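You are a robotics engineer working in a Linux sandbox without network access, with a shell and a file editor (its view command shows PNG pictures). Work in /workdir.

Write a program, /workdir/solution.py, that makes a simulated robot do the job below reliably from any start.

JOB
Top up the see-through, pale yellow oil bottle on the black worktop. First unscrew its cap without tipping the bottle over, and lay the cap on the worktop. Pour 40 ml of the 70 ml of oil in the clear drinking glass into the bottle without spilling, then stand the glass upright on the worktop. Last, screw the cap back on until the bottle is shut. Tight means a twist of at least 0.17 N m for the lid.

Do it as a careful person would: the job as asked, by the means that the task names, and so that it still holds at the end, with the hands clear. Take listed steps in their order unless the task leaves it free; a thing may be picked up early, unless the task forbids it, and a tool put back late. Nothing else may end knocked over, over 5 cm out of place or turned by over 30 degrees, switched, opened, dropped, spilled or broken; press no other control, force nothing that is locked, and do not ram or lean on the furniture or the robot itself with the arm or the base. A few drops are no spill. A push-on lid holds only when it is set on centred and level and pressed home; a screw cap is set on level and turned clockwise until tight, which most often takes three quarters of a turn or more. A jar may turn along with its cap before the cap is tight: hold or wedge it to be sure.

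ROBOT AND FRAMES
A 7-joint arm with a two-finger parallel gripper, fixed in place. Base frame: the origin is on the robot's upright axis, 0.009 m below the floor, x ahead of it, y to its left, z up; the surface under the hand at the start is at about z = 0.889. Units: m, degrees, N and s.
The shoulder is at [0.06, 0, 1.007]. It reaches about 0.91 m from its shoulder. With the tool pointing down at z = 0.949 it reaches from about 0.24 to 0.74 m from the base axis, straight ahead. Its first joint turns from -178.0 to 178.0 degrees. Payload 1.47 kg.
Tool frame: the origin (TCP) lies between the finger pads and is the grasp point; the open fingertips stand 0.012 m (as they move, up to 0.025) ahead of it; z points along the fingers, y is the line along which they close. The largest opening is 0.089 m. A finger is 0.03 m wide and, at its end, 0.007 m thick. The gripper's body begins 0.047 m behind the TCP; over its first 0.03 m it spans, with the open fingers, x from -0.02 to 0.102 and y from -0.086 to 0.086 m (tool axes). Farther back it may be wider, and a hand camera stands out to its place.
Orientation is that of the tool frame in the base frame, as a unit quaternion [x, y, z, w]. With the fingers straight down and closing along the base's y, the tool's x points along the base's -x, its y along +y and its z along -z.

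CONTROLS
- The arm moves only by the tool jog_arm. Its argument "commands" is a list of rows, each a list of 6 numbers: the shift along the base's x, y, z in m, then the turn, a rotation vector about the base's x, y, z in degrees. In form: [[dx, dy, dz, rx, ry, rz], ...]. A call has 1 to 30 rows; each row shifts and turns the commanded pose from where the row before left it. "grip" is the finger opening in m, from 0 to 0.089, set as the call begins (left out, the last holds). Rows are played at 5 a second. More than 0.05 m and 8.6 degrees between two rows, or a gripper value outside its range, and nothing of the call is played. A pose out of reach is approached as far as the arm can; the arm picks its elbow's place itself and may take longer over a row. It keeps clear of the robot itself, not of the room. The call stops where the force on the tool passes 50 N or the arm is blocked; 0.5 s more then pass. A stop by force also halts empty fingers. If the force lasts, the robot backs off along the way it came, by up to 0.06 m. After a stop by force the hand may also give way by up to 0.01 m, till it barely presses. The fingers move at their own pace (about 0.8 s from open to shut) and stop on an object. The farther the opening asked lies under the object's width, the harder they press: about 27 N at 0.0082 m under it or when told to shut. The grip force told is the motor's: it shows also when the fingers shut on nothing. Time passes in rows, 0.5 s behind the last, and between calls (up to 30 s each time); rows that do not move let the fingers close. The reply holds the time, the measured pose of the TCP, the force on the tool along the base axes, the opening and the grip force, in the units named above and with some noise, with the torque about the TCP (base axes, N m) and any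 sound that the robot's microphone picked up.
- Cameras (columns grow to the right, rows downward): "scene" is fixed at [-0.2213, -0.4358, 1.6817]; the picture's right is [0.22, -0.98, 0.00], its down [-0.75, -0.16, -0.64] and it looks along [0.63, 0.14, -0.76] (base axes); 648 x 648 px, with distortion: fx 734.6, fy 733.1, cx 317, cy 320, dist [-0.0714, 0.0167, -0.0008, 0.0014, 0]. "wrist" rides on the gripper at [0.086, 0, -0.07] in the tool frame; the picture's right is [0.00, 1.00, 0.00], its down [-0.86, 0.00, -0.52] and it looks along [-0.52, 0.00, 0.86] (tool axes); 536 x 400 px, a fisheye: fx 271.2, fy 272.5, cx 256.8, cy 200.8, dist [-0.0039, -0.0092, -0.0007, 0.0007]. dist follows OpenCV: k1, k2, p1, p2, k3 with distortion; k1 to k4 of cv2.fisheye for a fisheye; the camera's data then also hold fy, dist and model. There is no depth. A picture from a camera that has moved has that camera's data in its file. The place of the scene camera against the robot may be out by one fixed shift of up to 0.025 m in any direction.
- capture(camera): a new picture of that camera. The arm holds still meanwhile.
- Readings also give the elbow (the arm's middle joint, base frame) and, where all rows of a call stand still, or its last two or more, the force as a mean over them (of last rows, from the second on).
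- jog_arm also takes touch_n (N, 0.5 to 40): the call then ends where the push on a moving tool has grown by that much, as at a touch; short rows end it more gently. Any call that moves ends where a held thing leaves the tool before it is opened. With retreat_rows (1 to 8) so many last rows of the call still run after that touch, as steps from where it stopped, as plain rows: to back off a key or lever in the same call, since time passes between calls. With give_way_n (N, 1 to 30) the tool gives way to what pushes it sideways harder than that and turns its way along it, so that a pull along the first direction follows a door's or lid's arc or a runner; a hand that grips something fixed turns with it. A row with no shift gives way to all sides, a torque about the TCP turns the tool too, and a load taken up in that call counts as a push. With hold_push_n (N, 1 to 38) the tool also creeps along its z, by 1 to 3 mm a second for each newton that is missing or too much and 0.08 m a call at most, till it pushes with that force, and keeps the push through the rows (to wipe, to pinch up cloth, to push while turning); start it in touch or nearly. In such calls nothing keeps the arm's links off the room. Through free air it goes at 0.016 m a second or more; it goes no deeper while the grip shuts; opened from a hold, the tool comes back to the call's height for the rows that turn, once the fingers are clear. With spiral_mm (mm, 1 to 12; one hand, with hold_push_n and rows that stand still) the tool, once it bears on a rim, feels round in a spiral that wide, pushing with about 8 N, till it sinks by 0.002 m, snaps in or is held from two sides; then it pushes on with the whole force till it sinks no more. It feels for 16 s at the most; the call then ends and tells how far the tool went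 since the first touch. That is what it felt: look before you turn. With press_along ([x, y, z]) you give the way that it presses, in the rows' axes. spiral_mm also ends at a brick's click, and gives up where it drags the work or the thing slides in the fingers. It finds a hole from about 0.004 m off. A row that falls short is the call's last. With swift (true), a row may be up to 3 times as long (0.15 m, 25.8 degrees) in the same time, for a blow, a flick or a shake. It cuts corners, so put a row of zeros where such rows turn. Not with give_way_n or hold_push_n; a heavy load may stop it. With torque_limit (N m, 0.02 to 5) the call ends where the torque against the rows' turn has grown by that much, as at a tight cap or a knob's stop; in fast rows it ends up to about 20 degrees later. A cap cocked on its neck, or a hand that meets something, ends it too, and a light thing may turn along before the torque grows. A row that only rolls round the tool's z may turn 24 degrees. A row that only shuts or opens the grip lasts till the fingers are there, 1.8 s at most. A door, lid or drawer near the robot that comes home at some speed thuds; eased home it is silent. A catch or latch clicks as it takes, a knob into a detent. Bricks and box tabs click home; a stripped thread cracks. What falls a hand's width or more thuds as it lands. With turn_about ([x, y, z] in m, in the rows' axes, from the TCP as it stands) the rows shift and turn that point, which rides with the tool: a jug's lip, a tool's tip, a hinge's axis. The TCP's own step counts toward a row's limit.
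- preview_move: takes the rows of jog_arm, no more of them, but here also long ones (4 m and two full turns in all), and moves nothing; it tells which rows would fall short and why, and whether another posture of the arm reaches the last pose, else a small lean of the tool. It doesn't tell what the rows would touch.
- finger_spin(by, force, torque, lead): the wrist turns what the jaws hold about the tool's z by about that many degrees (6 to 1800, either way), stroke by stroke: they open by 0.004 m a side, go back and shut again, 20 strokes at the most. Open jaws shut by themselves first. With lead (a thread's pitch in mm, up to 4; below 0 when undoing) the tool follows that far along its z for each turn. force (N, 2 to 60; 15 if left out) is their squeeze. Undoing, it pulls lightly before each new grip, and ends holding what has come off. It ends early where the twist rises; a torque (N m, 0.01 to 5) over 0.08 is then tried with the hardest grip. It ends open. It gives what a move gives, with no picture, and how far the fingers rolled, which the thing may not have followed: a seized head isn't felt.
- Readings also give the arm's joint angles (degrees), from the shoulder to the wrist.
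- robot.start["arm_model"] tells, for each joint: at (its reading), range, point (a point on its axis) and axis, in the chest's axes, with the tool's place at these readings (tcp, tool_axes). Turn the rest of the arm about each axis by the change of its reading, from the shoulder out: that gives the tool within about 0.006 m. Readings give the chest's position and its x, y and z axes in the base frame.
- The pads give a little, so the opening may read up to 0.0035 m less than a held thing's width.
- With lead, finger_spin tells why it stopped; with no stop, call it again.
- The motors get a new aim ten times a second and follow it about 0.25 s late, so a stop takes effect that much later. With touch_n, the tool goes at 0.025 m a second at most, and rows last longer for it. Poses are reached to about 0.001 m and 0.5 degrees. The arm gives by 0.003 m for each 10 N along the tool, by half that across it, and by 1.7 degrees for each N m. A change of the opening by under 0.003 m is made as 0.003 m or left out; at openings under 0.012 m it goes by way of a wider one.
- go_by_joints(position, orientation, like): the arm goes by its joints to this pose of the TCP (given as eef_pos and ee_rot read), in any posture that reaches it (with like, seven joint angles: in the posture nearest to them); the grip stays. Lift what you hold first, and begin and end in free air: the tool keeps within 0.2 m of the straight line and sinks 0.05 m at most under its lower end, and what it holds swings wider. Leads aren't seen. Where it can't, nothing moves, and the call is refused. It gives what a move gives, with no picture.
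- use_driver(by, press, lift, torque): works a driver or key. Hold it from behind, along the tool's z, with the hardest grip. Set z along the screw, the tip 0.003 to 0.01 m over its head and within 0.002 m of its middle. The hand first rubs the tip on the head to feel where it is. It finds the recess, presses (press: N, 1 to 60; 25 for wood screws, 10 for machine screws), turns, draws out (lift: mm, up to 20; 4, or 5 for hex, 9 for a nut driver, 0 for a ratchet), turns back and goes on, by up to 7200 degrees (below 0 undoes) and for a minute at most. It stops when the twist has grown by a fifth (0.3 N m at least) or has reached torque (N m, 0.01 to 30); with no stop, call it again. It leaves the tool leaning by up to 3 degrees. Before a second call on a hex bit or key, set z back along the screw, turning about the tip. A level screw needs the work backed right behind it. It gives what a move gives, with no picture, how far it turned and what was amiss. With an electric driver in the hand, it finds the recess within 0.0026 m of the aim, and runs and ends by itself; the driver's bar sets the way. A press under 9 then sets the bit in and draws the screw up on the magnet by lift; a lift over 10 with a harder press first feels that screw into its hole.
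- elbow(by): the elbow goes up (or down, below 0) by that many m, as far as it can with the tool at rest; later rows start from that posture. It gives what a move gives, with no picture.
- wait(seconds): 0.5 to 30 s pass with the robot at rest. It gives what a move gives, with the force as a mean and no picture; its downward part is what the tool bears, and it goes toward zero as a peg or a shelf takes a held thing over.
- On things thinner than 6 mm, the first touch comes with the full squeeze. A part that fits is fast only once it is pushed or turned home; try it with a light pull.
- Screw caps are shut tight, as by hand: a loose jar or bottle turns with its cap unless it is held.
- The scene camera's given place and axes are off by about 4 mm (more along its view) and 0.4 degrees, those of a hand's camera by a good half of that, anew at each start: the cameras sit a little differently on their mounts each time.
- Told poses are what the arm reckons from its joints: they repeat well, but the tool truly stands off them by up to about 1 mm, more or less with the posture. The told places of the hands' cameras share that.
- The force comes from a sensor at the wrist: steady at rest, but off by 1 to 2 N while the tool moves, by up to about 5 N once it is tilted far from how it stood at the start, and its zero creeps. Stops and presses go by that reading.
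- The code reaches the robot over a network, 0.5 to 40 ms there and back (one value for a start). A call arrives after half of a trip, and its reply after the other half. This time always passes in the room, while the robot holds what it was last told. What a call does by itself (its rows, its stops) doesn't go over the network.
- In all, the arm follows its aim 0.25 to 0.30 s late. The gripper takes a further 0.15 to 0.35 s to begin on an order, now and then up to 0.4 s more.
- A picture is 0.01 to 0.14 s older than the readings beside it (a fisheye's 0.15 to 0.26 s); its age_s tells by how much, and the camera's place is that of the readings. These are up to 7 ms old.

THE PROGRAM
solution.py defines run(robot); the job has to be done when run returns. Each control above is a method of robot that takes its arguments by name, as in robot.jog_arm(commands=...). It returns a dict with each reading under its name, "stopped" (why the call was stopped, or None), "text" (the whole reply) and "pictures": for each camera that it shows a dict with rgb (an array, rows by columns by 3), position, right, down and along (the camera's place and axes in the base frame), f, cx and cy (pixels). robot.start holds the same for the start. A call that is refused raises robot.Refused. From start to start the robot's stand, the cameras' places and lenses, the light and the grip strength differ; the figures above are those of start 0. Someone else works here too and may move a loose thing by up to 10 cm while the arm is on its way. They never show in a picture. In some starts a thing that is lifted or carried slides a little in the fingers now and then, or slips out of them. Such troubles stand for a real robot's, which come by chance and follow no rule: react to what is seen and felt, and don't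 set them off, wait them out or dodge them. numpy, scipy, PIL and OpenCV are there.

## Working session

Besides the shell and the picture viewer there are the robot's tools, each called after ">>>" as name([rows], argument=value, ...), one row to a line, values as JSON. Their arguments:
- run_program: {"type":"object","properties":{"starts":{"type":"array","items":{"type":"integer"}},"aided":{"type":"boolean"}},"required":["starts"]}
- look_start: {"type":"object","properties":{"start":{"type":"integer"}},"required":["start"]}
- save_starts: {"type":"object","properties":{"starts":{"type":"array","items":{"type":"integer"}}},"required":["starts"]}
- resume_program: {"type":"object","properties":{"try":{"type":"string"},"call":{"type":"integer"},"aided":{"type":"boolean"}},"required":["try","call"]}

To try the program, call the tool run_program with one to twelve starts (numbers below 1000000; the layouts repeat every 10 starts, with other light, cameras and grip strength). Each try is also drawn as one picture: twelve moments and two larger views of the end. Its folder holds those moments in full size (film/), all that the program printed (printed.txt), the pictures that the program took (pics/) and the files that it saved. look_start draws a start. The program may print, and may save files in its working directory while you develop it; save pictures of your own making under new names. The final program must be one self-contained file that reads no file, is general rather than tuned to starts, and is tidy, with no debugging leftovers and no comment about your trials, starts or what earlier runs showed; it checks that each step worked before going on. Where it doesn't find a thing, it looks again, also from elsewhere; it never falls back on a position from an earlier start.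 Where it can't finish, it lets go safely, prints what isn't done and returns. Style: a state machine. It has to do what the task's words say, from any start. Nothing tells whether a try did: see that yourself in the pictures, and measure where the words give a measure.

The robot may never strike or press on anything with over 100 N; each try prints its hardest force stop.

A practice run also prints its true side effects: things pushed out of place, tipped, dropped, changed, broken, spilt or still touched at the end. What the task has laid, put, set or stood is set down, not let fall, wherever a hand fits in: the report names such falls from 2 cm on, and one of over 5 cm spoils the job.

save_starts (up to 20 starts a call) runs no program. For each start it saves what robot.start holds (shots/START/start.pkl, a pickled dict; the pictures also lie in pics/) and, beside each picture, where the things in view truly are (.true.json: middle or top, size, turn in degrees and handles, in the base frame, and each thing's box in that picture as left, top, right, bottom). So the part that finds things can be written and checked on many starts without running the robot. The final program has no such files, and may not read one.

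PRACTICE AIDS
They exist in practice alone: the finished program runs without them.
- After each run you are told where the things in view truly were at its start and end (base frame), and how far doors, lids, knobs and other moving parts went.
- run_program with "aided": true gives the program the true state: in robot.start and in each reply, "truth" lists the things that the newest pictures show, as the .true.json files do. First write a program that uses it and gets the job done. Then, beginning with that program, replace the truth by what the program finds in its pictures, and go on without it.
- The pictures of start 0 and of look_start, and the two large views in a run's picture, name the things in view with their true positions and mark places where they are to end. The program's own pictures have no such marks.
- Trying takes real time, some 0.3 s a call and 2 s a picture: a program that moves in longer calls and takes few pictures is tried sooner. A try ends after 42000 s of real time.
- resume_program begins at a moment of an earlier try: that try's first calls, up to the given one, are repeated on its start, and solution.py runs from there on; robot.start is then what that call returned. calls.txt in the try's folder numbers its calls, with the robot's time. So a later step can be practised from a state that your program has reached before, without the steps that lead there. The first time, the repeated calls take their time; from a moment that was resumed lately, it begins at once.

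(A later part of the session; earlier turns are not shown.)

```bash
cd /workdir && cat src/00_head.py src/05_geom.py src/10_view.py
```

```text
"""Top up the oil bottle: uncap it, pour 40 ml from the glass, cap it again.

A wall cabinet hangs over the bottle, so the hand works from the side. While
it turns the cap it presses down, and the worktop's friction holds the bottle.
The oil is measured by its level in the glass.

Places are in the room frame: the origin is the worktop's front corner beside
the fridge, x runs to the back wall, y into the fridge and z up. Units are m,
degrees, N and ml.
"""
import itertools

import cv2
import numpy as np
from scipy.optimize import least_squares
from scipy.spatial.transform import Rotation

OIL_WANTED = 40.0
OIL_TOLERANCE = 2.0
TIGHT_TWIST = 0.17

# The furniture, as boxes (low corner, high corner).
WORKTOP = ((0.01, -0.44), (0.55, -0.01))
WORKTOP_TO_SINK = ((0.0, -0.57), (0.59, -0.01))
WORKTOP_HEIGHT_GUESS = 0.88
FURNITURE = np.array([
    [(0.0, -2.0, -1.0), (1.0, 0.0, -0.012)],  # base units, less the margin on top
    [(-0.06, 0.0, -1.0), (1.0, 0.7, 1.0)],  # fridge
    [(0.265, -2.0, 0.42), (1.0, 0.0, 1.5)],  # wall cabinet
    [(0.23, -2.0, 0.48), (1.0, -0.3, 0.52)],  # its handles
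    [(0.57, -2.0, 0.0), (1.0, 0.0, 1.5)],  # back wall
    [(0.33, -1.0, 0.0), (1.0, -0.68, 0.36)],  # tap
])

MARGIN = 0.012  # the arm keeps this far off everything
SLACK = 0.015  # the pads come closer by this much where they feel their way

# Where the hand looks from (position, heading, pitch), above all that stands on the worktop.
HUB = (0.04, -0.30, 0.41)
LOOKOUTS = [((0.09, -0.30, 0.36), 40, 65), ((0.13, -0.33, 0.29), 100, 55),
            ((0.15, -0.22, 0.28), -20, 70), ((0.18, -0.24, 0.28), 30, 40),
            ((0.20, -0.34, 0.28), 70, 30)]
SEEN = 0.35  # the likeness from which a thing counts as seen

CAP_SPOT = (0.33, -0.23, 0.0)
ROLLING_SPOT = (0.325, -0.34, 0.0)  # where the hand has room to roll a fallen cap over
STANDOFFS = (0.13, 0.09, 0.055)  # how far off the bottle the hand first stops, if it can
GRASP_HEADINGS = (75, 60, 90, 45, 105, 30)
# The heading of the hand, and the heading toward which the glass tips.
POURING_WAYS = ((55, -20), (65, -10), (45, -30), (75, 0), (65, -25), (75, -15), (85, -5), (95, 5))

OPEN = 0.089
OPEN_AT_CAP = 0.06
OPEN_AT_FALLEN_CAP = 0.046
SLIDE_FELT = 0.00025  # the opening changes by more when the tapered glass slides
TURNING_PITCH = 15
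GLASS_PITCH = 20
GLASS_GRIP_DEPTH = 0.0475
LOW_PITCH = 22  # keeps the hand's body off the worktop
STEEP_PITCH = 105
PINCH_PITCHES = (STEEP_PITCH, 80, 60, 40, 26, 120, 140)
TURNING_PRESS = 22.0
SEAL_PRESS = 36.0
SLIP_LEVER = 0.007  # above this twist per newton of press, the bottle turns along


class Setback(Exception):
    """A step did not work out; its state may be tried again."""


# --------------------------------------------------------------------------
# Geometry
# --------------------------------------------------------------------------
UP = np.array([0.0, 0.0, 1.0])


def norm(v):
    return np.linalg.norm(v, axis=-1)


def unit(v):
    return v / (np.linalg.norm(v, axis=-1, keepdims=True) + 1e-12)


def turn(rotvec):
    return Rotation.from_rotvec(rotvec, degrees=True).as_matrix()


def lean_onto(start, goal):
    """The least rotation that takes one unit vector to another."""
    normal = np.cross(start, goal)
    return turn(unit(normal) * np.degrees(np.arctan2(norm(normal), start @ goal)))


def ahead(heading):
    """The level unit vector of a heading in degrees."""
    a = np.radians(heading)
    return np.stack([np.cos(a), np.sin(a), np.zeros_like(a)], -1)


def level(reach):
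    return [(reach, 0, 0), (0, reach, 0)]


def heading_of(v):
    return float(np.degrees(np.arctan2(v[1], v[0])))


class Pose:
    def __init__(self, p=(0, 0, 0), r=None):
        self.p = np.array(p, float)
        self.r = np.eye(3) if r is None else np.array(r, float)

    def __matmul__(self, other):
        return Pose(self.apply(other.p), self.r @ other.r)

    def apply(self, points):
        return np.asarray(points) @ self.r.T + self.p

    def inv(self):
        return Pose(-self.p @ self.r, self.r.T)

    def shifted(self, by):
        return Pose(self.p + by, self.r)

    def stepped(self, row):
        return Pose(self.p + row[:3], turn(row[3:]) @ self.r)

    def step_to(self, other):
        spin = Rotation.from_matrix(other.r @ self.r.T).as_rotvec(degrees=True)
        return np.r_[other.p - self.p, spin]

    @property
    def heading(self):
        return heading_of(self.r[:, 2])


def side_hand(position, heading, pitch):
    """The tool pointing along a heading, pitched down, its camera on top."""
    c, s = np.cos(np.radians(pitch)), np.sin(np.radians(pitch))
    z, x = c * ahead(heading) - s * UP, s * ahead(heading) + c * UP
    return Pose(position, np.c_[x, np.cross(z, x), z])


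# --------------------------------------------------------------------------
# Pictures
# --------------------------------------------------------------------------
class View:
    """A picture with its lens and its camera's place in some frame."""

    def __init__(self, picture):
        self.rgb = np.asarray(picture["rgb"], np.float32)
        self.focal = np.array([picture["f"], picture.get("fy", picture["f"])])
        self.middle = np.array([picture["cx"], picture["cy"]])
        self.dist = np.r_[picture.get("dist", []), np.zeros(5)][:5]
        self.fisheye = picture.get("model") == "fisheye"
        axes = np.c_[picture["right"], picture["down"], picture["along"]]
        self.told = Pose(picture["position"], Rotation.from_matrix(axes).as_matrix())
        self.pose = self.told
        self.shade = np.log(cv2.GaussianBlur(self.rgb, (0, 0), 0.8) + 12.0)
        rows, cols = np.indices(self.rgb.shape[:2])
        lit = norm((np.dstack([cols, rows]) - self.middle) / self.focal) < 1.0
        self.free = np.pad(lit[3:-3, 3:-3], 3).astype(np.float32)

    def place(self, room, mount=None):
        """Express the camera in the room frame, corrected for its mount."""
        self.pose = room.inv() @ self.told @ (mount or Pose())
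        return self

    def project(self, points):
        x, y, z = np.moveaxis((np.asarray(points) - self.pose.p) @ self.pose.r, -1, 0)
        k = self.dist
        if self.fisheye:
            r = np.hypot(x, y) + 1e-12
            t = np.minimum(np.arctan2(r, z), 1.5)
            s = t * np.polyval([k[3], k[2], k[1], k[0], 1], t * t) / r
            flat = np.stack([x * s, y * s], -1)
        else:
            z = np.maximum(z, 1e-3)
            x, y = np.clip(x / z, -1.5, 1.5), np.clip(y / z, -1.5, 1.5)
            r2 = x * x + y * y
            s = np.polyval([k[4], k[1], k[0], 1], r2)
            flat = np.stack([x * s + 2 * k[2] * x * y + k[3] * (r2 + 2 * x * x),
                             y * s + 2 * k[3] * x * y + k[2] * (r2 + 2 * y * y)], -1)
        return flat * self.focal + self.middle

    def on_level(self, pixels, height):
        """Where the rays of these pixels meet the level plane at a height."""
        flat = ((np.asarray(pixels, float) - self.middle) / self.focal).reshape(-1, 1, 2)
        if self.fisheye:
            flat = cv2.fisheye.undistortPoints(flat, np.eye(3), self.dist[:4])
        else:
            flat = cv2.undistortPoints(flat, np.eye(3), self.dist)
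        rays = np.c_[flat[:, 0], np.ones(len(flat))] @ self.pose.r.T
        return self.pose.p + rays * ((height - self.pose.p[2]) / rays[:, 2:])

    def hide(self, points):
        """Mask out the part of the picture that these points span."""
        hull = cv2.convexHull(np.round(self.project(points)).astype(np.int32))
        cv2.fillConvexPoly(self.free, hull, 0.0)

    def shows(self, pixels):
        return sample(self.free, pixels) > 0.9


def sample(image, pixels):
    """Bilinear values of an image at an array of pixel positions."""
    flat = np.asarray(pixels, np.float32).reshape(-1, 2)
    count = len(flat)
    grid = np.resize(flat, (count // 1024 + 1, 1024, 2))
    values = cv2.remap(image, grid, None, cv2.INTER_LINEAR, borderMode=cv2.BORDER_REPLICATE)
    values = values.reshape((-1,) + image.shape[2:])[:count]
    return values.reshape(np.shape(pixels)[:-1] + image.shape[2:])


def level_grid(low, high, step):
    x, y = np.meshgrid(np.arange(low[0], high[0], step), np.arange(low[1], high[1], step))
    return np.stack([x, y, np.zeros_like(x)], -1)


def peak_offset(left, top, right):
    """Sub-sample place of a peak, from the parabola through three samples."""
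    return np.clip(0.5 * (right - left) / np.maximum(2 * top - left - right, 1e-9), -1, 1)


def speckle_pairs(views, reach):
    """Pixels that show the same speckles of the worktop in two views."""
    step, half = 0.0015, 16
    grid = level_grid(WORKTOP[0], WORKTOP[1], step)
    flats = []
    for view in views:
        pixels = view.project(grid)
        flat = sample(view.shade.mean(2), pixels)
        flat = cv2.GaussianBlur(flat, (0, 0), 1.0) - cv2.GaussianBlur(flat, (0, 0), 4.0)
        rays = unit(view.pose.p - grid)
        flats.append((np.clip(flat, -0.15, 0.15), view.shows(pixels) & (rays[..., 2] > 0.45)))
    pairs = []
    rim = half + reach
    for i, j in itertools.combinations(range(len(views)), 2):
        (first, first_ok), (second, second_ok) = flats[i], flats[j]
        here, there = [], []
        for row, col in itertools.product(*(range(rim, n - rim, 20) for n in first.shape)):
            wide = np.s_[row - rim:row + rim + 1, col - rim:col + rim + 1]
            if not (first_ok[wide].all() and second_ok[wide].all()):
                continue
            patch = first[row - half:row + half + 1, col - half:col + half + 1]
            fit = cv2.matchTemplate(second[wide], patch, cv2.TM_CCOEFF_NORMED)
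            _, best, _, (x, y) = cv2.minMaxLoc(fit)
            if best > 0.7 and 0 < min(x, y) and max(x, y) < 2 * reach:
                here.append(grid[row, col])
                there.append(grid[row, col] + step * np.array(
                    [x - reach + peak_offset(*fit[y, x - 1:x + 2]),
                     y - reach + peak_offset(*fit[y - 1:y + 2, x]), 0]))
        if here:
            pairs.append((i, j, views[i].project(here), views[j].project(there)))
    return pairs


def calibrate(views, room):
    """The worktop's height and the hand camera's mount that make the views agree."""
    def unpack(x):
        return room @ Pose([0, 0, x[6]]), Pose(x[:3], turn(x[3:6]))

    def misfit(x, pairs):
        for view in views:
            view.place(*unpack(x))
        gaps = [(views[i].on_level(a, 0) - views[j].on_level(b, 0))[:, :2].ravel()
                for i, j, a, b in pairs]
        return np.r_[np.concatenate(gaps) / 0.0005, x / scale]

    scale = np.array([0.002] * 3 + [0.3] * 3 + [0.02])
    x = np.zeros(7)
    for reach in (14, 4, 3):
        for view in views:
            view.place(*unpack(x))
        pairs = speckle_pairs(views, reach)
        if sum(len(pair[2]) for pair in pairs) < 60:
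            return None
        x = least_squares(misfit, x, args=(pairs,), loss="soft_l1", x_scale=scale).x
    return unpack(x)
```

```bash
cd /workdir && cat src/20_room.py src/30_outline.py src/35_things.py
```

```text
def darkness(views, floor):
    """From 1 where the views show dark stone at these places to -1 where they are bright."""
    dark, weight = 0.0, 0.3
    for view in views:
        pixels = view.project(floor)
        grey = cv2.GaussianBlur(view.shade.mean(2), (0, 0), 1.5)
        values, seen = sample(grey, pixels), view.shows(pixels)
        limit = np.percentile(values[seen], 12) + 0.45
        share = seen * (1.0 if view.fisheye else 0.4)
        dark, weight = dark + share * np.tanh((limit - values) / 0.2), weight + share
    return (dark / weight).astype(np.float32)


def find_room(views, height):
    """The dark worktop's corner between the bright floor and the fridge's side."""
    step, depth, width, band = 0.005, 100, 86, 8
    front = np.zeros((width + band, band + depth), np.float32)
    side = np.zeros_like(front)
    front[:width - 30, band:] += 1 / (depth * (width - 30))
    front[:width, band:2 * band] += 1 / (band * width)
    front[:width, :band] -= 1 / (band * width)
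    side[width - band:width, band:] += 1 / (band * depth)
    side[width:, band:] -= 3 / (band * depth)

    floor = level_grid((-1.2, -1.2), (1.2, 1.2), step) + height * UP
    dark = darkness([view.place(Pose()) for view in views], floor)
    grid = level_grid((0.05, -0.6), (1.1, 0.7), step)
    best, room = 1.2, None
    for heading in np.arange(-100, 100, 1.0):
        turned = grid @ turn(heading * UP).T
        plan = sample(dark, (turned[..., :2] + 1.2) / step)
        fit = (cv2.matchTemplate(plan, front, cv2.TM_CCORR)
               + cv2.matchTemplate(np.maximum(plan, 0), side, cv2.TM_CCORR))
        _, score, _, (col, row) = cv2.minMaxLoc(fit)
        if score > best:
            corner = turned[row + width - 1:row + width + 1, col + band - 1:col + band + 1]
            best, room = score, Pose(corner.mean((0, 1)) + height * UP, turn(heading * UP))
    return room


# --------------------------------------------------------------------------
# Round things, found by their outlines
# --------------------------------------------------------------------------
def yellow(shade):
    return shade @ np.float32([0.5, 0.5, -1.0])


def any_step(inside, middle, outside):
    return np.hypot((inside - outside).mean(-1), 1.5 * yellow(inside - outside))


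def brighter(inside, middle, outside):
    return (inside - outside).mean(-1)


def yellower(inside, middle, outside):
    return 2 * yellow(inside - outside)


def paler(*samples):
    return np.maximum(brighter(*samples), yellower(*samples))


def glassier(*samples):
    return np.abs(brighter(*samples)) - yellower(*samples)


def redder(inside, middle, outside):
    return (inside - outside) @ np.float32([1.0, -1.0, 0.0])


def light_line(inside, middle, outside):
    return 2 * (middle.mean(-1) - np.maximum(inside.mean(-1), outside.mean(-1)))


class Ring:
    """A circle round a thing's axis; its arc counts both ways from the nearest point."""

    def __init__(self, radius, height, cue, arc=(0, 180), width=0.0, count=16):
        self.radius, self.height, self.cue, self.width = radius, height, cue, width
        angles = np.radians(np.linspace(*arc, 2 * count + 1)[1::2])
        self.angles = np.r_[angles, -angles]

    def trace(self, distance, above, further):
        return self.radius, self.height, self.angles + 0.02 * further


class Belly(Ring):
    """The outline of a convex body, given (radius, height) pairs of its profile."""

    def __init__(self, profile, cue, count):
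        super().__init__(*np.transpose(profile), cue, count=count)

    def trace(self, distance, above, further):
        foot = (distance * np.cos(self.angles))[..., None]
        widest = ((self.radius - foot) / np.abs(above[..., None] - self.height)).argmax(-1)
        sense = np.sign(above - self.height.mean())
        return self.radius[widest], self.height[widest], self.angles + 0.02 * further * sense


class Flank:
    """The two silhouette lines of a cone between two (radius, height) pairs."""

    def __init__(self, low, high, cue, count=6):
        samples = np.linspace(low, high, 2 * count + 1)[1::2]
        self.radius, self.height = np.r_[samples, samples].T
        self.side = np.repeat([1, -1], count)
        self.slope = (high[0] - low[0]) / (high[1] - low[1])
        self.cue, self.width = cue, 0.0

    def trace(self, distance, above, further):
        cosine = (self.radius - self.slope * (self.height - above)) / distance
        rise = 0.0005 * further * self.side
        return (self.radius + self.slope * rise, self.height + rise,
                self.side * np.arccos(np.where(np.abs(cosine) < 0.95, cosine, np.nan)))


def outline(view, edge, centres, axes, further=0):
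    """Pixels along an edge, for each of several places of its thing; (0, 0) where it is hidden."""
    toward = view.pose.p - centres
    above = (toward * axes).sum(-1, keepdims=True)
    toward = toward - above * axes
    radius, height, angle = edge.trace(norm(toward)[:, None], above, further)
    local = np.broadcast_arrays(radius * np.cos(angle), radius * np.sin(angle), height)
    frames = np.stack([unit(toward), np.cross(axes, unit(toward)), axes], 1)
    return np.nan_to_num(view.project(centres[:, None] + np.stack(local, -1) @ frames))


def likeness(views, shape, centres, axes):
    """How well the views show a shape at each place, up to 1."""
    total, count, most = 0.0, 0, 0
    for view, edge in itertools.product(views, shape):
        pixels = outline(view, edge, centres, axes)
        along = unit(outline(view, edge, centres, axes, 1) - pixels)
        reach = 1.6 + 0.5 * edge.width * view.focal[0] / norm(view.pose.p - centres)
        out = reach[:, None, None] * np.stack([-along[..., 1], along[..., 0]], -1)
        contrast = edge.cue(*sample(view.shade, np.stack([pixels - out, pixels, pixels + out])))
        seen = view.shows(pixels)
        total = total + (seen * contrast / (np.abs(contrast) + 0.15)).sum(-1)
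        count, most = count + seen.sum(-1), most + seen.shape[-1]
    return total / np.maximum(count, 0.45 * most)


def locate(views, shape, guess, shifts=(), leans=()):
    """The pose where a shape fits best, and its likeness there.

    The search reaches as far as each of the shifts, and of the leans of the axis, either way.
    """
    spans = np.array([np.r_[shift, 0, 0, 0] for shift in shifts]
                     + [np.r_[0, 0, 0, lean] for lean in leans])
    pixel = min(norm(view.pose.p - guess.p) / view.focal[0] for view in views)
    counts = np.ceil((norm(spans[:, :3]) + 0.03 * norm(spans[:, 3:])) / (3 * pixel)).astype(int)

    def best_of(tries, keep):
        scores = np.concatenate([likeness(views, shape, part[:, :3], unit(part[:, 3:]))
                                 for part in np.array_split(tries, len(tries) // 3000 + 1)])
        return [(scores[i], tries[i]) for i in np.argsort(-scores)[:keep]]

    def lattice(sizes):
        steps = itertools.product(*(range(-n, n + 1) for n in sizes))
        return np.array(list(steps)) / counts @ spans

    found = best_of(np.r_[guess.p, guess.r[:, 2]] + lattice(counts), 4)
    near = lattice([1] * len(spans))
    for scale in (0.6, 0.5, 0.4, 0.3, 0.2, 0.15, 0.1, 0.07, 0.04):
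        found = best_of(np.vstack([place + scale * near for _, place in found]), 3)
    score, place = found[0]
    return Pose(place[:3], lean_onto(guess.r[:, 2], unit(place[3:])) @ guess.r), float(score)


class Thing:
    """A round thing. Its pose is that of the middle of its top; edge heights count from there."""

    def __init__(self, name, height, tiers, shape):
        self.name, self.height, self.tiers, self.shape = name, height, tiers, shape
        self.radius = max(radius for radius, _ in tiers)


BOTTLE = Thing("bottle", 0.218, [(0.05, 0.15), (0.035, 0.17), (0.018, 0.224)], [
    Belly([(0.0485, -0.2155), (0.0497, -0.21), (0.0497, -0.083), (0.0485, -0.076),
           (0.0466, -0.072)], paler, count=20),
    Flank((0.05, -0.203), (0.05, -0.083), paler, count=10),
    Flank((0.04, -0.065), (0.022, -0.048), paler, count=3),
    Flank((0.022, -0.048), (0.0145, -0.032), paler, count=3)])
GLASS = Thing("glass", 0.0895, [(0.03, 0.09)], [
    Ring(0.0284, 0.0, light_line, width=0.0028, count=20),
    Ring(0.0297, 0.0, brighter, (30, 180), count=12)])
CAP = Thing("cap", 0.016, [(0.017, 0.03)], [
    Ring(0.0166, -0.001, paler, (80, 180), count=12),
    Ring(0.0166, -0.001, any_step, (0, 80), count=8),
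    Flank((0.0172, -0.014), (0.0172, -0.003), paler, count=3),
    Ring(0.0166, -0.016, brighter, (0, 60), count=4)])
CROCK = Thing("crock", 0.0865, [(0.053, 0.105)], [Ring(0.052, 0.0, redder)])

OPEN_BOTTLE = BOTTLE.shape + [
    Ring(0.014, 0.0, yellower, (80, 180)),
    Flank((0.014, -0.009), (0.014, -0.001), yellower, count=3),
    Ring(0.017, -0.017, paler, (0, 100))]
IN_HAND = {
    GLASS: [Ring(0.0298, 0.0, glassier, (25, 180), count=20),
            Ring(0.0298, 0.0, any_step, (0, 40), count=6),
            Ring(0.027, 0.0, any_step, (60, 180), count=8),
            Ring(0.027, 0.0, any_step, (0, 60), count=8)],
    CAP: [Ring(0.0166, -0.001, any_step, (70, 180), count=14),
          Ring(0.0166, -0.001, any_step, (0, 70), count=5),
          Ring(0.017, -0.016, any_step, (0, 60), count=7)]}
CAP_SILHOUETTE = [  # from the cap's middle, to be seen from any side
    Belly([(0.017, -0.0078), (0.017, 0.0078)], paler, count=10),
    Flank((0.0172, -0.007), (0.0172, 0.007), paler, count=4)]
CAP_FACE = [Ring(0.011, 0.0, brighter, width=0.004)]  # the open side is darker inside

SHUT_CAP_TOP = 0.2215
THREAD_RISE = 0.003
GLASS_DEPTH = 0.0805
LIP_HEAD = 0.0017  # oil stands this high over the lip before it runs


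def search(views, shape, area, height, axis=UP):
    """The best pose for a shape anywhere in a level area, and its likeness there."""
    low, high = np.array(area)
    middle = Pose([*(low + high) / 2, height], lean_onto(UP, axis))
    return locate(views, shape, middle, np.diag([*(high - low) / 2, 0])[:2])


def lying_cap(views):
    """The highest point and the axis of a cap that lies on the worktop in any way, or None."""
    flat, flat_score = search(views, CAP_SILHOUETTE, WORKTOP_TO_SINK, CAP.height / 2)
    side, _ = max((search(views, CAP_SILHOUETTE, WORKTOP_TO_SINK, CAP.radius, ahead(heading))
                   for heading in np.arange(0.0, 180.0, 30.0)), key=lambda found: found[1])
    side, side_score = locate(views, CAP_SILHOUETTE, side, level(0.003),
                              [0.3 * ahead(side.heading + 90)])
    print('   lying', flat.p, flat_score, side.p, side.heading, side_score)  #D
    if max(flat_score, side_score) < 0.68:
        return None
    if side_score > flat_score:
        return side.p * (1, 1, 2), side.r[:, 2]
    top = flat.p * (1, 1, 2)
    return top, UP * np.sign(likeness(views, CAP_FACE, top[None], UP[None]))


def bore(depth):
    """The glass's inner radius at a depth under its rim."""
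    return 0.027 - 0.068 * depth


def oil_under(depth):
    """The oil in the upright glass when its surface lies at a depth under the rim."""
    top, bottom = bore(depth), bore(GLASS_DEPTH)
    return 1e6 * np.pi * (GLASS_DEPTH - depth) * (top * top + top * bottom + bottom * bottom) / 3


def tilt_keeping(oil):
    """The tilt at which the glass holds just so much oil."""
    tilts, step = np.arange(88.0, 20.0, -0.25), 0.0005
    depth, angle = np.arange(step / 2, GLASS_DEPTH, step), np.radians(tilts)[:, None]
    dry = (bore(0) - depth / np.tan(angle) - LIP_HEAD / np.sin(angle)) / bore(depth)
    dry = np.clip(dry, -1, 1)
    wet = bore(depth) ** 2 * (np.arccos(dry) - dry * np.sqrt(1 - dry * dry))
    return float(np.interp(oil, 1e6 * step * wet.sum(1), tilts))


def oil_in(view, top):
    """The oil in the upright glass, by the light line round its surface; NaN if not seen."""
    depths = np.arange(0.01, GLASS_DEPTH - 0.003, 0.0002)
    sideways = unit(np.cross(top - view.pose.p, UP))
    tops = top + np.linspace(-0.002, 0.002, 13)[:, None] * sideways
    scores = [likeness([view], [Ring(bore(depth), -depth, light_line, (80, 180), 0.001, 30),
                                Ring(bore(depth), -depth - 0.003, yellower, (130, 180), 0.002, 5)],
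                       tops, np.tile(UP, (len(tops), 1))).max() for depth in depths]
    print('   oil score', round(max(scores), 2))  #D
    return oil_under(depths[np.argmax(scores)]) if max(scores) > 0.25 else np.nan
```

```bash
cd /workdir && cat src/40_arm.py
```

```text
# --------------------------------------------------------------------------
# The arm
# --------------------------------------------------------------------------
def fingertip(opening):
    """How far the fingertips stand ahead of the TCP."""
    return 0.025 - 0.013 * max(0.0, (opening - 0.015) / 0.074) ** 2.3


def hand_boxes(opening):
    """Corners of the boxes that hold what the hand camera sees of the hand."""
    half = opening / 2
    boxes = [((-0.025, 0.027), (-0.054, 0.054), (-0.07, -0.044))]
    for side in (-1, 1):
        boxes += [((-0.016, 0.016), (side * (half - 0.001), side * (half + 0.014)),
                   (-0.03, fingertip(opening) + 0.002)),
                  ((-0.012, 0.014), (side * (half - 0.008), side * (0.065 + half / 2)),
                   (-0.06, fingertip(opening) - 0.042))]
    return [np.array(list(itertools.product(*box))) for box in boxes]


def hand_balls(opening):
    """Balls (x, y, z, radius) around the hand behind its finger pads."""
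    balls = [(0.094, 0, -0.083, 0.023), (0.06, 0, -0.11, 0.012), (-0.036, 0, -0.101, 0.026)]
    balls += [(0, 0, z, 0.043) for z in (-0.16, -0.2, -0.25)]
    for side in (-1, 1):
        balls += [(0, side * (0.053 + opening / 4), -0.053, 0.012),
                  (0, side * (0.006 + opening / 2), -0.025, 0.014),
                  (0, side * 0.026, -0.072, 0.028), (0, side * 0.02, -0.125, 0.037)]
    return np.array(balls)


def pad_balls(opening):
    return np.array([(x, side * (opening / 2 + 0.005), fingertip(opening) - z, 0.008)
                     for x in (-0.009, 0.009) for side in (-1, 1) for z in (0.006, 0.025)])


def gap(balls, cylinders):
    """The least distance from balls to the furniture and to upright cylinders."""
    p, radius = balls[:, None, :3], balls[:, 3:]
    beyond = np.maximum(FURNITURE[:, 0] - p, p - FURNITURE[:, 1])
    parts = [beyond]
    if len(cylinders):
        c = np.asarray(cylinders)
        parts.append(np.stack([norm(p[..., :2] - c[:, :2]) - c[:, 2], p[..., 2] - c[:, 3]], -1))
    return min((norm(np.maximum(d, 0)) + np.minimum(d.max(-1), 0) - radius).min() for d in parts)


def split(start, goal, stride, swing):
    """The rows of a straight move."""
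    step = start.step_to(goal)
    count = int(max(norm(step[:3]) / stride, norm(step[3:]) / swing)) + 1
    return [step / count] * count


class Arm:
    """The robot's controls in the room frame, with a model to keep it off the room."""

    def __init__(self, robot):
        self.robot = robot
        self.reply = robot.start
        self.model = {key: np.array(value) for key, value in robot.start["arm_model"].items()}
        self.chest = Pose(robot.start["chest position"])
        self.room = Pose()
        self.mount = Pose()
        self.commanded = self.pose
        self.load = np.zeros((0, 4))

    # Readings

    @property
    def pose(self):
        rotation = Rotation.from_quat(self.reply["ee_rot"]).as_matrix()
        return self.room.inv() @ Pose(self.reply["eef_pos"], rotation)

    @property
    def aim(self):
        return self.room.inv() @ self.commanded

    @property
    def joints(self):
        return np.array(self.reply["joint angles"], float)

    @property
    def opening(self):
        return self.reply["opening"]

    @property
    def force(self):
        return np.array(self.reply.get("mean force", self.reply["ft_force"])) @ self.room.r

    def feel(self, about):
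        """The force on the tool at rest, and the twist about the vertical through a point."""
        forces, twists = [], []
        for _ in range(2):
            self.rest(0.5)
            forces.append(self.force)
            twists.append(self.reply["moment"][2] + np.cross(self.pose.p - about, self.force)[2])
        return np.mean(forces, 0), np.mean(twists)

    def rest(self, seconds):
        self.reply = self.robot.wait(seconds=seconds)

    def view(self, picture):
        """A hand camera picture in the room frame, with the hand masked out."""
        view = View(picture).place(self.room, self.mount)
        for corners in hand_boxes(self.opening):
            view.hide(self.pose.apply(corners))
        return view

    def look(self):
        self.rest(0.6)
        return self.view(self.robot.capture(camera="wrist")["pictures"]["wrist"])

    # Model

    def links(self, joints):
        """A point and the axis of each joint, and the tool's pose."""
        frame, points, axes = self.room.inv() @ self.chest, [], []
        spins = turn(unit(self.model["axis"]) * (joints - self.model["at"])[:, None])
        for point, axis, spin in zip(self.model["point"], self.model["axis"], spins):
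            points.append(frame.apply(point))
            axes.append(frame.r @ axis)
            frame = frame @ Pose(point - spin @ point, spin)
        tool = frame @ Pose(self.model["tcp"], self.model["tool_axes"].T)
        return np.array(points), np.array(axes), tool

    def solve(self, joints, goal, raise_elbow=0.02):
        """Joint angles near the given ones that reach a pose, or None."""
        low, high = self.model["range"].T
        weights = np.array([1, 1, 1, 0.3, 0.3, 0.3])
        for attempt in range(40):
            points, axes, tool = self.links(joints)
            error = tool.step_to(goal)
            error = weights * np.r_[error[:3], np.radians(error[3:])]
            if norm(error) < 0.001:
                return joints
            jacobian = weights[:, None] * np.c_[np.cross(axes, tool.p - points), axes].T
            pull = -np.eye(7)[2] * np.radians(joints[2]) * raise_elbow * (attempt < 15)
            change = pull + jacobian.T @ np.linalg.solve(
                jacobian @ jacobian.T + 2e-4 * np.eye(6), error - jacobian @ pull)
            change /= max(1.0, np.abs(change).max() / 0.3)
            joints = np.clip(joints + np.degrees(change), low + 3, high - 3)
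        return None

    def clearance(self, joints, cylinders, slack=0.0):
        """How far the arm is from the room, with a slack for the pads and half of it for the hand."""
        points, axes, tool = self.links(joints)
        elbow, wrist = points[3], points[4]
        balls = [(*(wrist - back * axes[4] + aside * axes[5]), radius)
                 for back, aside, radius in ((0, 0.02, 0.045), (0, -0.02, 0.045),
                                             (0, -0.055, 0.045), (0.06, -0.07, 0.03),
                                             (0.12, -0.04, 0.03), (0.17, 0, 0.05),
                                             (0.23, 0, 0.05), (0.29, 0, 0.055))]
        balls += [(*(wrist - 0.27 * axes[4] - 0.08 * axes[3]), 0.05)]
        balls += [(*(elbow + aside * axes[3]), 0.06) for aside in (-0.07, 0.0, 0.03)]
        tips = np.r_[pad_balls(self.opening), self.load] - (0, 0, 0, slack)
        carried = np.r_[hand_balls(self.opening) - (0, 0, 0, slack / 2), tips]
        return gap(np.r_[balls, np.c_[tool.apply(carried[:, :3]), carried[:, 3]]], cylinders)

    def foresee(self, poses, cylinders, joints=None, slack=0.0, grace=0.0):
        """The least clearance along straight moves through poses, and the last posture.

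        The grace counts as extra clearance at first, so that a tight place can be left.
        """
        joints = self.joints if joints is None else joints
        at, least = self.links(joints)[2], np.inf
        for goal in poses:
            for row in split(at, goal, 0.02, 8):
                at = at.stepped(row)
                joints = self.solve(joints, at)
                if joints is None:
                    return -1.0, None
                least = min(least, self.clearance(joints, cylinders, slack) + max(grace, 0.0))
                if least < -MARGIN:
                    return least, None
                grace -= 0.2 * norm(row[:3])
        return least, joints

    def posture(self, goal):
        """The working posture for a pose: elbow up, the wrist bent toward the fridge."""
        wrist = (self.room @ goal).apply([0, 0, -0.25]) - self.model["point"][0]
        seed = np.array([heading_of(wrist), -10, 0, 115, 70, 70, -100], float)
        joints = self.solve(seed, goal, raise_elbow=0.3)
        return joints if joints is not None and joints[5] > 15 and -60 < joints[4] < 150 else None

    def can_follow(self, poses, cylinders, slack=0.0):
        joints = self.posture(poses[0])
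        return joints is not None and self.foresee(poses, cylinders, joints, slack)[0] >= MARGIN

    # Moves

    def jog(self, rows, **options):
        """Play rows; gives the reason if they were stopped."""
        rows = np.reshape(rows, (-1, 2, 3)) @ self.room.r.T
        rows = rows.reshape(-1, 6)
        for first in range(0, len(rows), 30):
            part = rows[first:first + 30]
            self.reply = self.robot.jog_arm(commands=part.tolist(), **options)
            if self.reply["stopped"]:
                self.commanded = self.room @ self.pose
                return self.reply["stopped"]
            for row in part:
                self.commanded = self.commanded.stepped(row)
        return None

    def grip(self, opening):
        self.jog(np.zeros(6), grip=opening)
        if abs(self.opening - opening) > 0.002:
            self.rest(0.6)
        return self.opening

    def move(self, *poses, stride=0.03, swing=7.0):
        rows = []
        for start, goal in zip((self.aim,) + poses, poses):
            rows += split(start, goal, stride, swing)
        stopped = self.jog(rows)
        miss = self.pose.step_to(poses[-1])
        if stopped or norm(miss[:3]) > 0.005 or norm(miss[3:]) > 3:
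            self.commanded = self.room @ self.pose
            raise Setback(stopped or "the arm fell short of its aim")

    def creep(self, goal):
        """Go slowly toward a pose until something touches; gives whether it did."""
        return bool(self.jog(split(self.aim, goal, 0.0015, 1.0), touch_n=3.0))

    def lower(self, depth):
        return self.creep(self.aim.shifted(-depth * UP))

    def press(self, push, tare):
        """Lean down on what is gripped with this force, and with none sideways."""
        for _ in range(5):
            excess = self.force - tare - push * UP
            if np.abs(excess).max() < 1.0:
                break
            step = np.clip(excess / (4000, 4000, 2200), -0.016, 0.016)
            rows = split(self.aim, self.aim.shifted(step), 0.003, 1.0)
            if self.jog(rows + [np.zeros(6)] * 3):
                raise Setback("the press was stopped")

    def route(self, goal, cylinders):
        """Poses that lead to a goal clear of the room, or None."""
        start = self.aim
        if not self.can_follow([goal], cylinders):
            return None
        grace = MARGIN + 0.003 - self.clearance(self.joints, cylinders)
        routes = [[goal], [Pose(goal.p, start.r), goal]]
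        for height in (0.14, 0.18, 0.23, 0.30):
            up, down = (pose.shifted(max(0.0, height - pose.p[2]) * UP) for pose in (start, goal))
            routes += [[down, goal], [up, goal], [up, down, goal], [Pose(up.p, goal.r), down, goal]]
            for place in ((0.25, -0.24), (0.17, -0.32), (0.10, -0.20)):
                out, back = Pose((*place, up.p[2]), start.r), Pose((*place, down.p[2]), goal.r)
                routes += [[up, back, down, goal], [up, out, back, down, goal]]

        def length(route):
            return sum(norm(b.p - a.p) for a, b in zip([start] + route, route))

        for route in sorted(routes, key=length):
            if self.foresee(route, cylinders, grace=grace)[0] >= MARGIN:
                return route
        return self.detour(goal, cylinders, grace)

    def detour(self, goal, cylinders, grace):
        """A route found by growing a tree of random waypoints, or None."""
        random = np.random.default_rng(0)
        tree = [([self.aim], self.joints, grace)]
        for _ in range(200):
            route, joints, grace = tree[random.integers(len(tree))]
            aside = random.normal(scale=[0.05] * 3 + [10.0] * 3)
            via = route[-1].stepped(random.uniform(0, 0.7) * route[-1].step_to(goal) + aside)
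            least, joints = self.foresee([via], cylinders, joints, grace=grace)
            if least >= MARGIN and via.p[2] > 0.07:
                if self.foresee([goal], cylinders, joints)[0] >= MARGIN:
                    return route[1:] + [via, goal]
                tree.append((route + [via], joints, 0.0))
        return None

    def travel(self, goal, cylinders):
        """Go to a pose, keeping the elbow up; gives whether there was a clear way."""
        route = self.route(goal, cylinders)
        for pose in route or []:
            self.move(pose, stride=0.015, swing=4.0)
            if abs(self.joints[2]) > 30:
                before = self.joints  #D
                self.reply = self.robot.elbow(by=0.2)
                print('   elbow', before, self.joints, self.pose.step_to(self.aim))  #D
        return bool(route)

    def take_posture(self, goal, cylinders):
        """Go to a pose by the joints, into the working posture, if that way is clear."""
        like = self.posture(goal)
        if like is None or min(self.clearance(joints, cylinders) for joints
                               in np.linspace(self.joints, like, 25)) < 2 * MARGIN:
            return False
        target = self.room @ goal
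        try:
            self.reply = self.robot.go_by_joints(
                position=target.p.tolist(), like=like.tolist(),
                orientation=Rotation.from_matrix(target.r).as_quat().tolist())
        except self.robot.Refused:
            return False
        self.commanded = self.room @ self.pose if self.reply["stopped"] else target
        return not self.reply["stopped"]
```

```bash
cd /workdir && sed -n 1,330p src/50_job.py
```

```text
# --------------------------------------------------------------------------
# The job
# --------------------------------------------------------------------------
def cap_grasp(top, heading, pitch):
    """The pads on the cap's sides, their lowest corners about level with its lower edge."""
    hand = side_hand((0, 0, 0), heading, pitch)
    corner = hand.apply([-0.015, 0, fingertip(2 * CAP.radius)])
    drop = CAP.height + (-0.002 if pitch == LOW_PITCH else 0.001)
    return hand.shifted(top + 0.01 * ahead(heading) - drop * UP - corner)


def cap_pinch(top, heading, pitch):
    """The ends of the pads on a cap that lies on the worktop in any way."""
    tip = fingertip(2 * CAP.radius)
    hand = side_hand(top * (1, 1, 0.5), heading, pitch) @ Pose([0.007, 0, 0.008 - tip])
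    lowest = hand.apply([(-0.015, 0, tip), (0.015, 0, tip)])[:, 2].min()
    return hand.shifted(max(0.0, 0.002 - lowest) * UP)


def glass_grasp(top, heading):
    return side_hand(top - GLASS_GRIP_DEPTH * UP, heading, GLASS_PITCH)


def standoff(hand, back, up):
    return hand.shifted(up * UP - back * ahead(hand.heading))


def swung(pose, centre, angle):
    """A pose turned about the vertical through a point."""
    return Pose(centre, turn(angle * UP)) @ pose.shifted(-centre)


class Job:
    """A state machine: each state is a method that returns the next one."""

    def __init__(self, robot):
        self.robot = robot
        self.arm = Arm(robot)
        self.surveyed = False
        self.recoveries = 0
        self.places = {}  # the tops of the things, where they last stood
        self.cap_axis = UP
        self.held = None
        self.hold = None  # the held thing's pose in the tool frame
        self.hold_opening = None
        self.oil_before = self.oil = None
        self.tilt_reached = None
        self.shut_top = None
        self.turned = 0.0
        self.push = SEAL_PRESS
        self.twist = 0.0
        self.tight = False

    def run(self):
        state = self.survey
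        while state:
            state = debug_enter(self, state)  #D
            try:
                state = state()
            except (Setback, self.robot.Refused) as trouble:
                print(f"{state.__name__}: {trouble}")
                if self.recoveries >= DEBUG_SETBACKS: return  #D
                state = None if state == self.withdraw else self.recover
        self.report()

    def report(self):
        if abs(self.poured - OIL_WANTED) > 2 * OIL_TOLERANCE:
            print(f"Not done: {self.poured:.0f} ml are poured instead of {OIL_WANTED:.0f} ml.")
        if not self.tight:
            print("Not done: the cap is not screwed back on tight.")
        else:
            print(f"The bottle is shut, with {self.poured:.0f} ml poured in.")

    # What is where

    @property
    def poured(self):
        return 0.0 if self.oil is None else self.oil_before - self.oil

    @property
    def topped_up(self):
        return self.poured > OIL_WANTED - OIL_TOLERANCE

    def obstacles(self, *ignored):
        return [(*top[:2], radius, height) for thing, top in self.places.items()
                for radius, height in thing.tiers if thing not in (self.held, *ignored)]

    def sight(self, thing, views, shifts, shape=None):
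        """Refine a thing's place from views; gives its likeness there."""
        pose, score = locate(views, shape or thing.shape, Pose(self.places[thing]), shifts)
        debug_seen(self, thing, pose, score)  #D
        if score < SEEN:
            raise Setback(f"the {thing.name} is not where it was")
        self.places[thing] = pose.p
        return score

    def find(self, thing, shape=None):
        """Make sure that a thing still stands in its place before going near; gives the view."""
        view, shape = self.look(), shape or thing.shape
        score = self.sight(thing, [view], level(0.015), shape)
        pose, elsewhere = locate([view], shape, Pose(self.places[thing]), level(0.11))
        if elsewhere > score + 0.06 and norm(pose.p - self.places[thing]) > 0.005:
            debug_seen(self, thing, pose, elsewhere)  #D
            raise Setback(f"the {thing.name} has been moved")
        self.sight(thing, [view], level(0.005), shape)
        return view

    def look(self):
        """A hand camera picture in which a held thing is found anew and then masked out."""
        view = self.arm.look()
        if self.held:
            if not self.check_hold(view):
                raise Setback(f"the {self.held.name} does not sit well in the fingers")
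            risen = -self.hold.inv().p[2] - GLASS_GRIP_DEPTH
            if self.held is GLASS and not -0.0055 < risen < 0.015:
                raise Setback("the glass has slid too far in the fingers to pour from")
            rim = (self.held.radius + 0.001) * ahead(np.arange(0.0, 360.0, 20.0))
            view.hide((self.arm.pose @ self.hold).apply(np.r_[rim, rim - self.held.height * UP]))
        return view

    # Holding and carrying

    def shut_on(self, thing):
        if not 0.86 < self.arm.grip(0.0) / (2 * thing.radius) < 1.05:
            raise Setback(f"the fingers missed the {thing.name}")

    def take_hold(self, thing):
        """Note how a thing sits in the shut fingers while it still stands at a known height."""
        self.sight(thing, [self.arm.look()], level(0.004), IN_HAND[thing])
        self.held, self.hold_opening = thing, self.arm.opening
        self.note_hold(Pose(self.places[thing]))

    def note_hold(self, pose):
        thing, self.hold = self.held, self.arm.pose.inv() @ pose
        depths = np.arange(thing.height - thing.radius, -0.01, -0.02)
        self.arm.load = np.array([(*self.hold.apply(-d * UP), thing.radius) for d in depths])

    def check_hold(self, view):
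        """Find the held thing anew, as it may have slid; gives whether it is seen."""
        thing, hand = self.held, self.arm.pose
        if self.arm.opening < 1.5 * thing.radius:
            raise Setback(f"the {thing.name} slipped out of the fingers")
        before = hand @ self.hold
        ray, sideways = unit(before.p - view.pose.p), hand.r[:, 1]
        across, pivot = np.cross(ray, sideways), np.cross(sideways, before.r[:, 2])
        shape, wide = IN_HAND[thing], [0.002 * sideways, 0.012 * across, 0.012 * ray]
        if thing is GLASS:
            pose, score = locate([view], shape, before, 0.001 * np.eye(3))
            slid = locate([view], shape, before, wide, [0.2 * pivot])
            if slid[1] > score + 0.04 or abs(self.arm.opening - self.hold_opening) > SLIDE_FELT:
                pose, score = slid
            self.hold_opening = self.arm.opening
        else:
            pose, score = locate([view], shape, before, wide[:2])
            if norm(pose.p - before.p) > 0.002:
                pose, score = locate([view], shape, before, wide)
        debug_seen(self, thing, pose, score, hand)  #D
        if score > 0.3 and norm(pose.p - before.p) > 0.001:
            print('   SLID')  #D
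            self.note_hold(pose)
        return score > 0.3

    def carrying(self, top, heading):
        """The tool's pose that has the held thing upright with its top at a place."""
        upright = lean_onto(self.hold.r[:, 2], UP)
        r = turn((heading - heading_of(upright[:, 2])) * UP) @ upright
        return Pose(top - r @ self.hold.p, r)

    def begin(self, plans, *touched, slack=0.0):
        """Go to the start of the first list of poses that the arm can follow; gives its number."""
        for number, plan in enumerate(plans):
            if (self.arm.can_follow(plan, self.obstacles(*touched), slack)
                    and self.arm.travel(plan[0], self.obstacles())):
                return number
        raise Setback("there is no clear way for the arm")

    def ways_to_cap(self):
        grasps = (cap_grasp(self.places[CAP], heading, LOW_PITCH) for heading in GRASP_HEADINGS)
        return ([standoff(grasp, 0.03, 0.07), standoff(grasp, 0, 0.004)] for grasp in grasps)

    def spare_room(self, thing, spots):
        """How much more room a thing has at these places than the hand needs round it."""
        return np.min([norm((spots - top)[..., :2]) - thing.radius - other.radius
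                       - (0.11 if other in (CAP, GLASS) else 0.04)
                       for other, top in self.places.items() if other is not thing], 0)

    def free_spots(self, near):
        """Places for the held thing's top where it stands free on the worktop, nearest first."""
        spots = near + level_grid((-0.3, -0.3), (0.3, 0.3), 0.03).reshape(-1, 3)
        spots[:, 2] = self.held.height
        low, high = np.array(WORKTOP) + [[0.06], [-0.06]]
        inside = ((low < spots[:, :2]) & (spots[:, :2] < high)).all(1)
        free = spots[inside & (self.spare_room(self.held, spots) > 0)]
        return sorted(free, key=lambda spot: norm(spot - near))

    def set_down(self, near):
        """Stand the held thing on the worktop and let go."""
        arm, thing = self.arm, self.held

        def placing(top, heading):
            if thing is CAP:
                return side_hand(top, heading, LOW_PITCH) @ Pose(-self.hold.p)
            return self.carrying(top, heading)

        hands = itertools.starmap(placing, itertools.product(self.free_spots(near), GRASP_HEADINGS))
        self.begin([standoff(hand, 0, 0.04), standoff(hand, 0, 0.012), standoff(hand, 0.035, 0.08)]
                   for hand in hands)
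        height = 0.015 if self.check_hold(arm.look()) else 0.04
        top = np.r_[arm.pose.apply(self.hold.p)[:2], thing.height + height]
        arm.move(placing(top, arm.aim.heading), stride=0.008)
        if not arm.lower(height + 0.02):
            raise Setback(f"the {thing.name} did not land on the worktop")
        self.places[thing] = np.r_[arm.pose.apply(self.hold.p)[:2], thing.height]
        print('   landed', arm.pose.apply(self.hold.p), arm.force)  #D
        self.let_go(OPEN_AT_CAP if thing is CAP else OPEN)

    def let_go(self, opening=OPEN):
        self.arm.grip(opening)
        self.held, self.arm.load = None, np.zeros((0, 4))

    def get_clear(self):
        """Put down what is held, and take the hand up to a lookout."""
        if self.held and self.arm.opening > 1.5 * self.held.radius:
            self.set_down(CAP_SPOT if self.held is CAP else self.places[GLASS])
        self.let_go()
        self.back_off()
        self.begin([side_hand(*lookout)] for lookout in LOOKOUTS[::-1])

    def back_off(self):
        """Draw the fingers away from whatever they are round."""
        arm = self.arm
        ways = [[standoff(arm.aim, back, up)] for back, up in ((0.07, 0.04), (0.07, 0), (0, 0.06))]
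        gaps = [min(MARGIN, arm.foresee(way, self.obstacles(), slack=SLACK)[0]) for way in ways]
        if arm.aim.p[2] < 0.27:
            arm.move(*ways[np.argmax(gaps)], stride=0.012)

    # Turning the cap

    def headings(self, pitch):
        """The widest span of headings over which the hand can turn the cap."""
        best, span, obstacles = [], [], self.obstacles(BOTTLE)
        top = np.r_[self.places[BOTTLE][:2], SHUT_CAP_TOP + 0.01]
        for heading in range(25, 111, 5):
            joints = self.arm.posture(cap_grasp(top, heading, pitch))
            clear = joints is not None and self.arm.clearance(joints, obstacles) > 0.015
            span = span + [heading] if clear else []
            best = max(best, span, key=len)
        if len(best) < 3:
            raise Setback("there is no room to turn the cap")
        return best[0], min(best[-1], best[0] + 60)

    def grasp_cap_on_bottle(self, heading):
        """Shut the fingers on the cap from a heading; gives the force read before the touch."""
        arm = self.arm

        def grasp(heading):
            return cap_grasp(self.places[CAP], heading, TURNING_PITCH)

        if norm(arm.aim.p - self.places[CAP]) > 0.03:
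            ways = itertools.product((heading,) + GRASP_HEADINGS, STANDOFFS)
            self.begin(([standoff(grasp(h), back, 0.03), grasp(h)] for h, back in ways), BOTTLE)
            self.find(BOTTLE)
            arm.move(standoff(grasp(arm.aim.heading), 0.05, 0.02), stride=0.012)
            first_view = self.find(CAP)
            arm.move(grasp(arm.aim.heading), grasp(heading), stride=0.012)
        else:
            first_view = arm.look()
            self.sight(CAP, [first_view], level(0.008))
            arm.move(grasp(heading), stride=0.012)
        self.sight(CAP, [first_view, arm.look()], 0.004 * np.eye(3))
        self.places[BOTTLE][:2] = self.places[CAP][:2]
        if self.shut_top is None:
            self.shut_top = self.places[CAP][2]
        arm.move(grasp(heading))
        tare = arm.feel(self.places[CAP])[0]
        self.shut_on(CAP)
        return tare

    def stroke(self, angle, push, tare):
        """Turn the gripped cap while pressing down; gives the twist against it at the end."""
        arm, centre, slack = self.arm, self.places[CAP], self.arm.aim
        pace = 1.2 if push > TURNING_PRESS else 2.5
        count = int(abs(angle) / pace) + 1
        try:
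            for part in np.array_split([angle / count] * count, count // 16 + 1):
                arm.press(push, tare)
                lean = arm.aim.p - slack.p  #D
                poses = [swung(slack, centre, a) for a in np.r_[0, np.cumsum(part)]]
                if arm.jog([a.step_to(b) for a, b in zip(poses, poses[1:])]):
                    raise Setback("the turn was stopped")
                slack = poses[-1]
                debug_state(self, 'turn', lean, tare)  #D
            loaded = arm.feel(centre)[1]
        finally:
            arm.jog(split(arm.aim, arm.pose, 0.004, 1.0))
        return loaded

    def release_cap(self):
        """Open the fingers round the cap; gives the twist read without it."""
        self.arm.grip(OPEN_AT_CAP)
        return self.arm.feel(self.places[CAP])[1]

    # Pouring

    def pouring(self, way, tilt):
        """The tool's pose that has the glass at a tilt, with its lip coming over the mouth."""
        heading, toward = way[0], ahead(way[1])
        back = np.interp(tilt, (0, 25, 42), (0.06, 0.03, 0.0025))
        up = np.interp(tilt, (0, 25, 42, 52, 60, 72), (0.05, 0.04, 0.03, 0.013, 0.0085, 0.0065))
        lip = self.places[BOTTLE] - back * toward + up * UP
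        hand = self.carrying(-GLASS.radius * toward, heading)
        return Pose(lip, turn(tilt * np.cross(UP, toward))) @ hand

    def tip(self, way, tilt):
        """Tip the glass on; if the fingers feel it slide, stop the flow and aim anew."""
        arm = self.arm
        for _ in range(3):
            opening = arm.opening
            arm.move(self.pouring(way, tilt), stride=0.003, swing=0.3)
            if abs(arm.opening - opening) < SLIDE_FELT:
                break
            print('   felt slide', self.robot.n)  #D
            arm.move(self.pouring(way, tilt - 5), swing=2.5)
            self.look()
            arm.move(self.pouring(way, tilt - 3), stride=0.003)

    # States

    def survey(self):
        """Find the worktop, and calibrate the hand camera on its speckles."""
```

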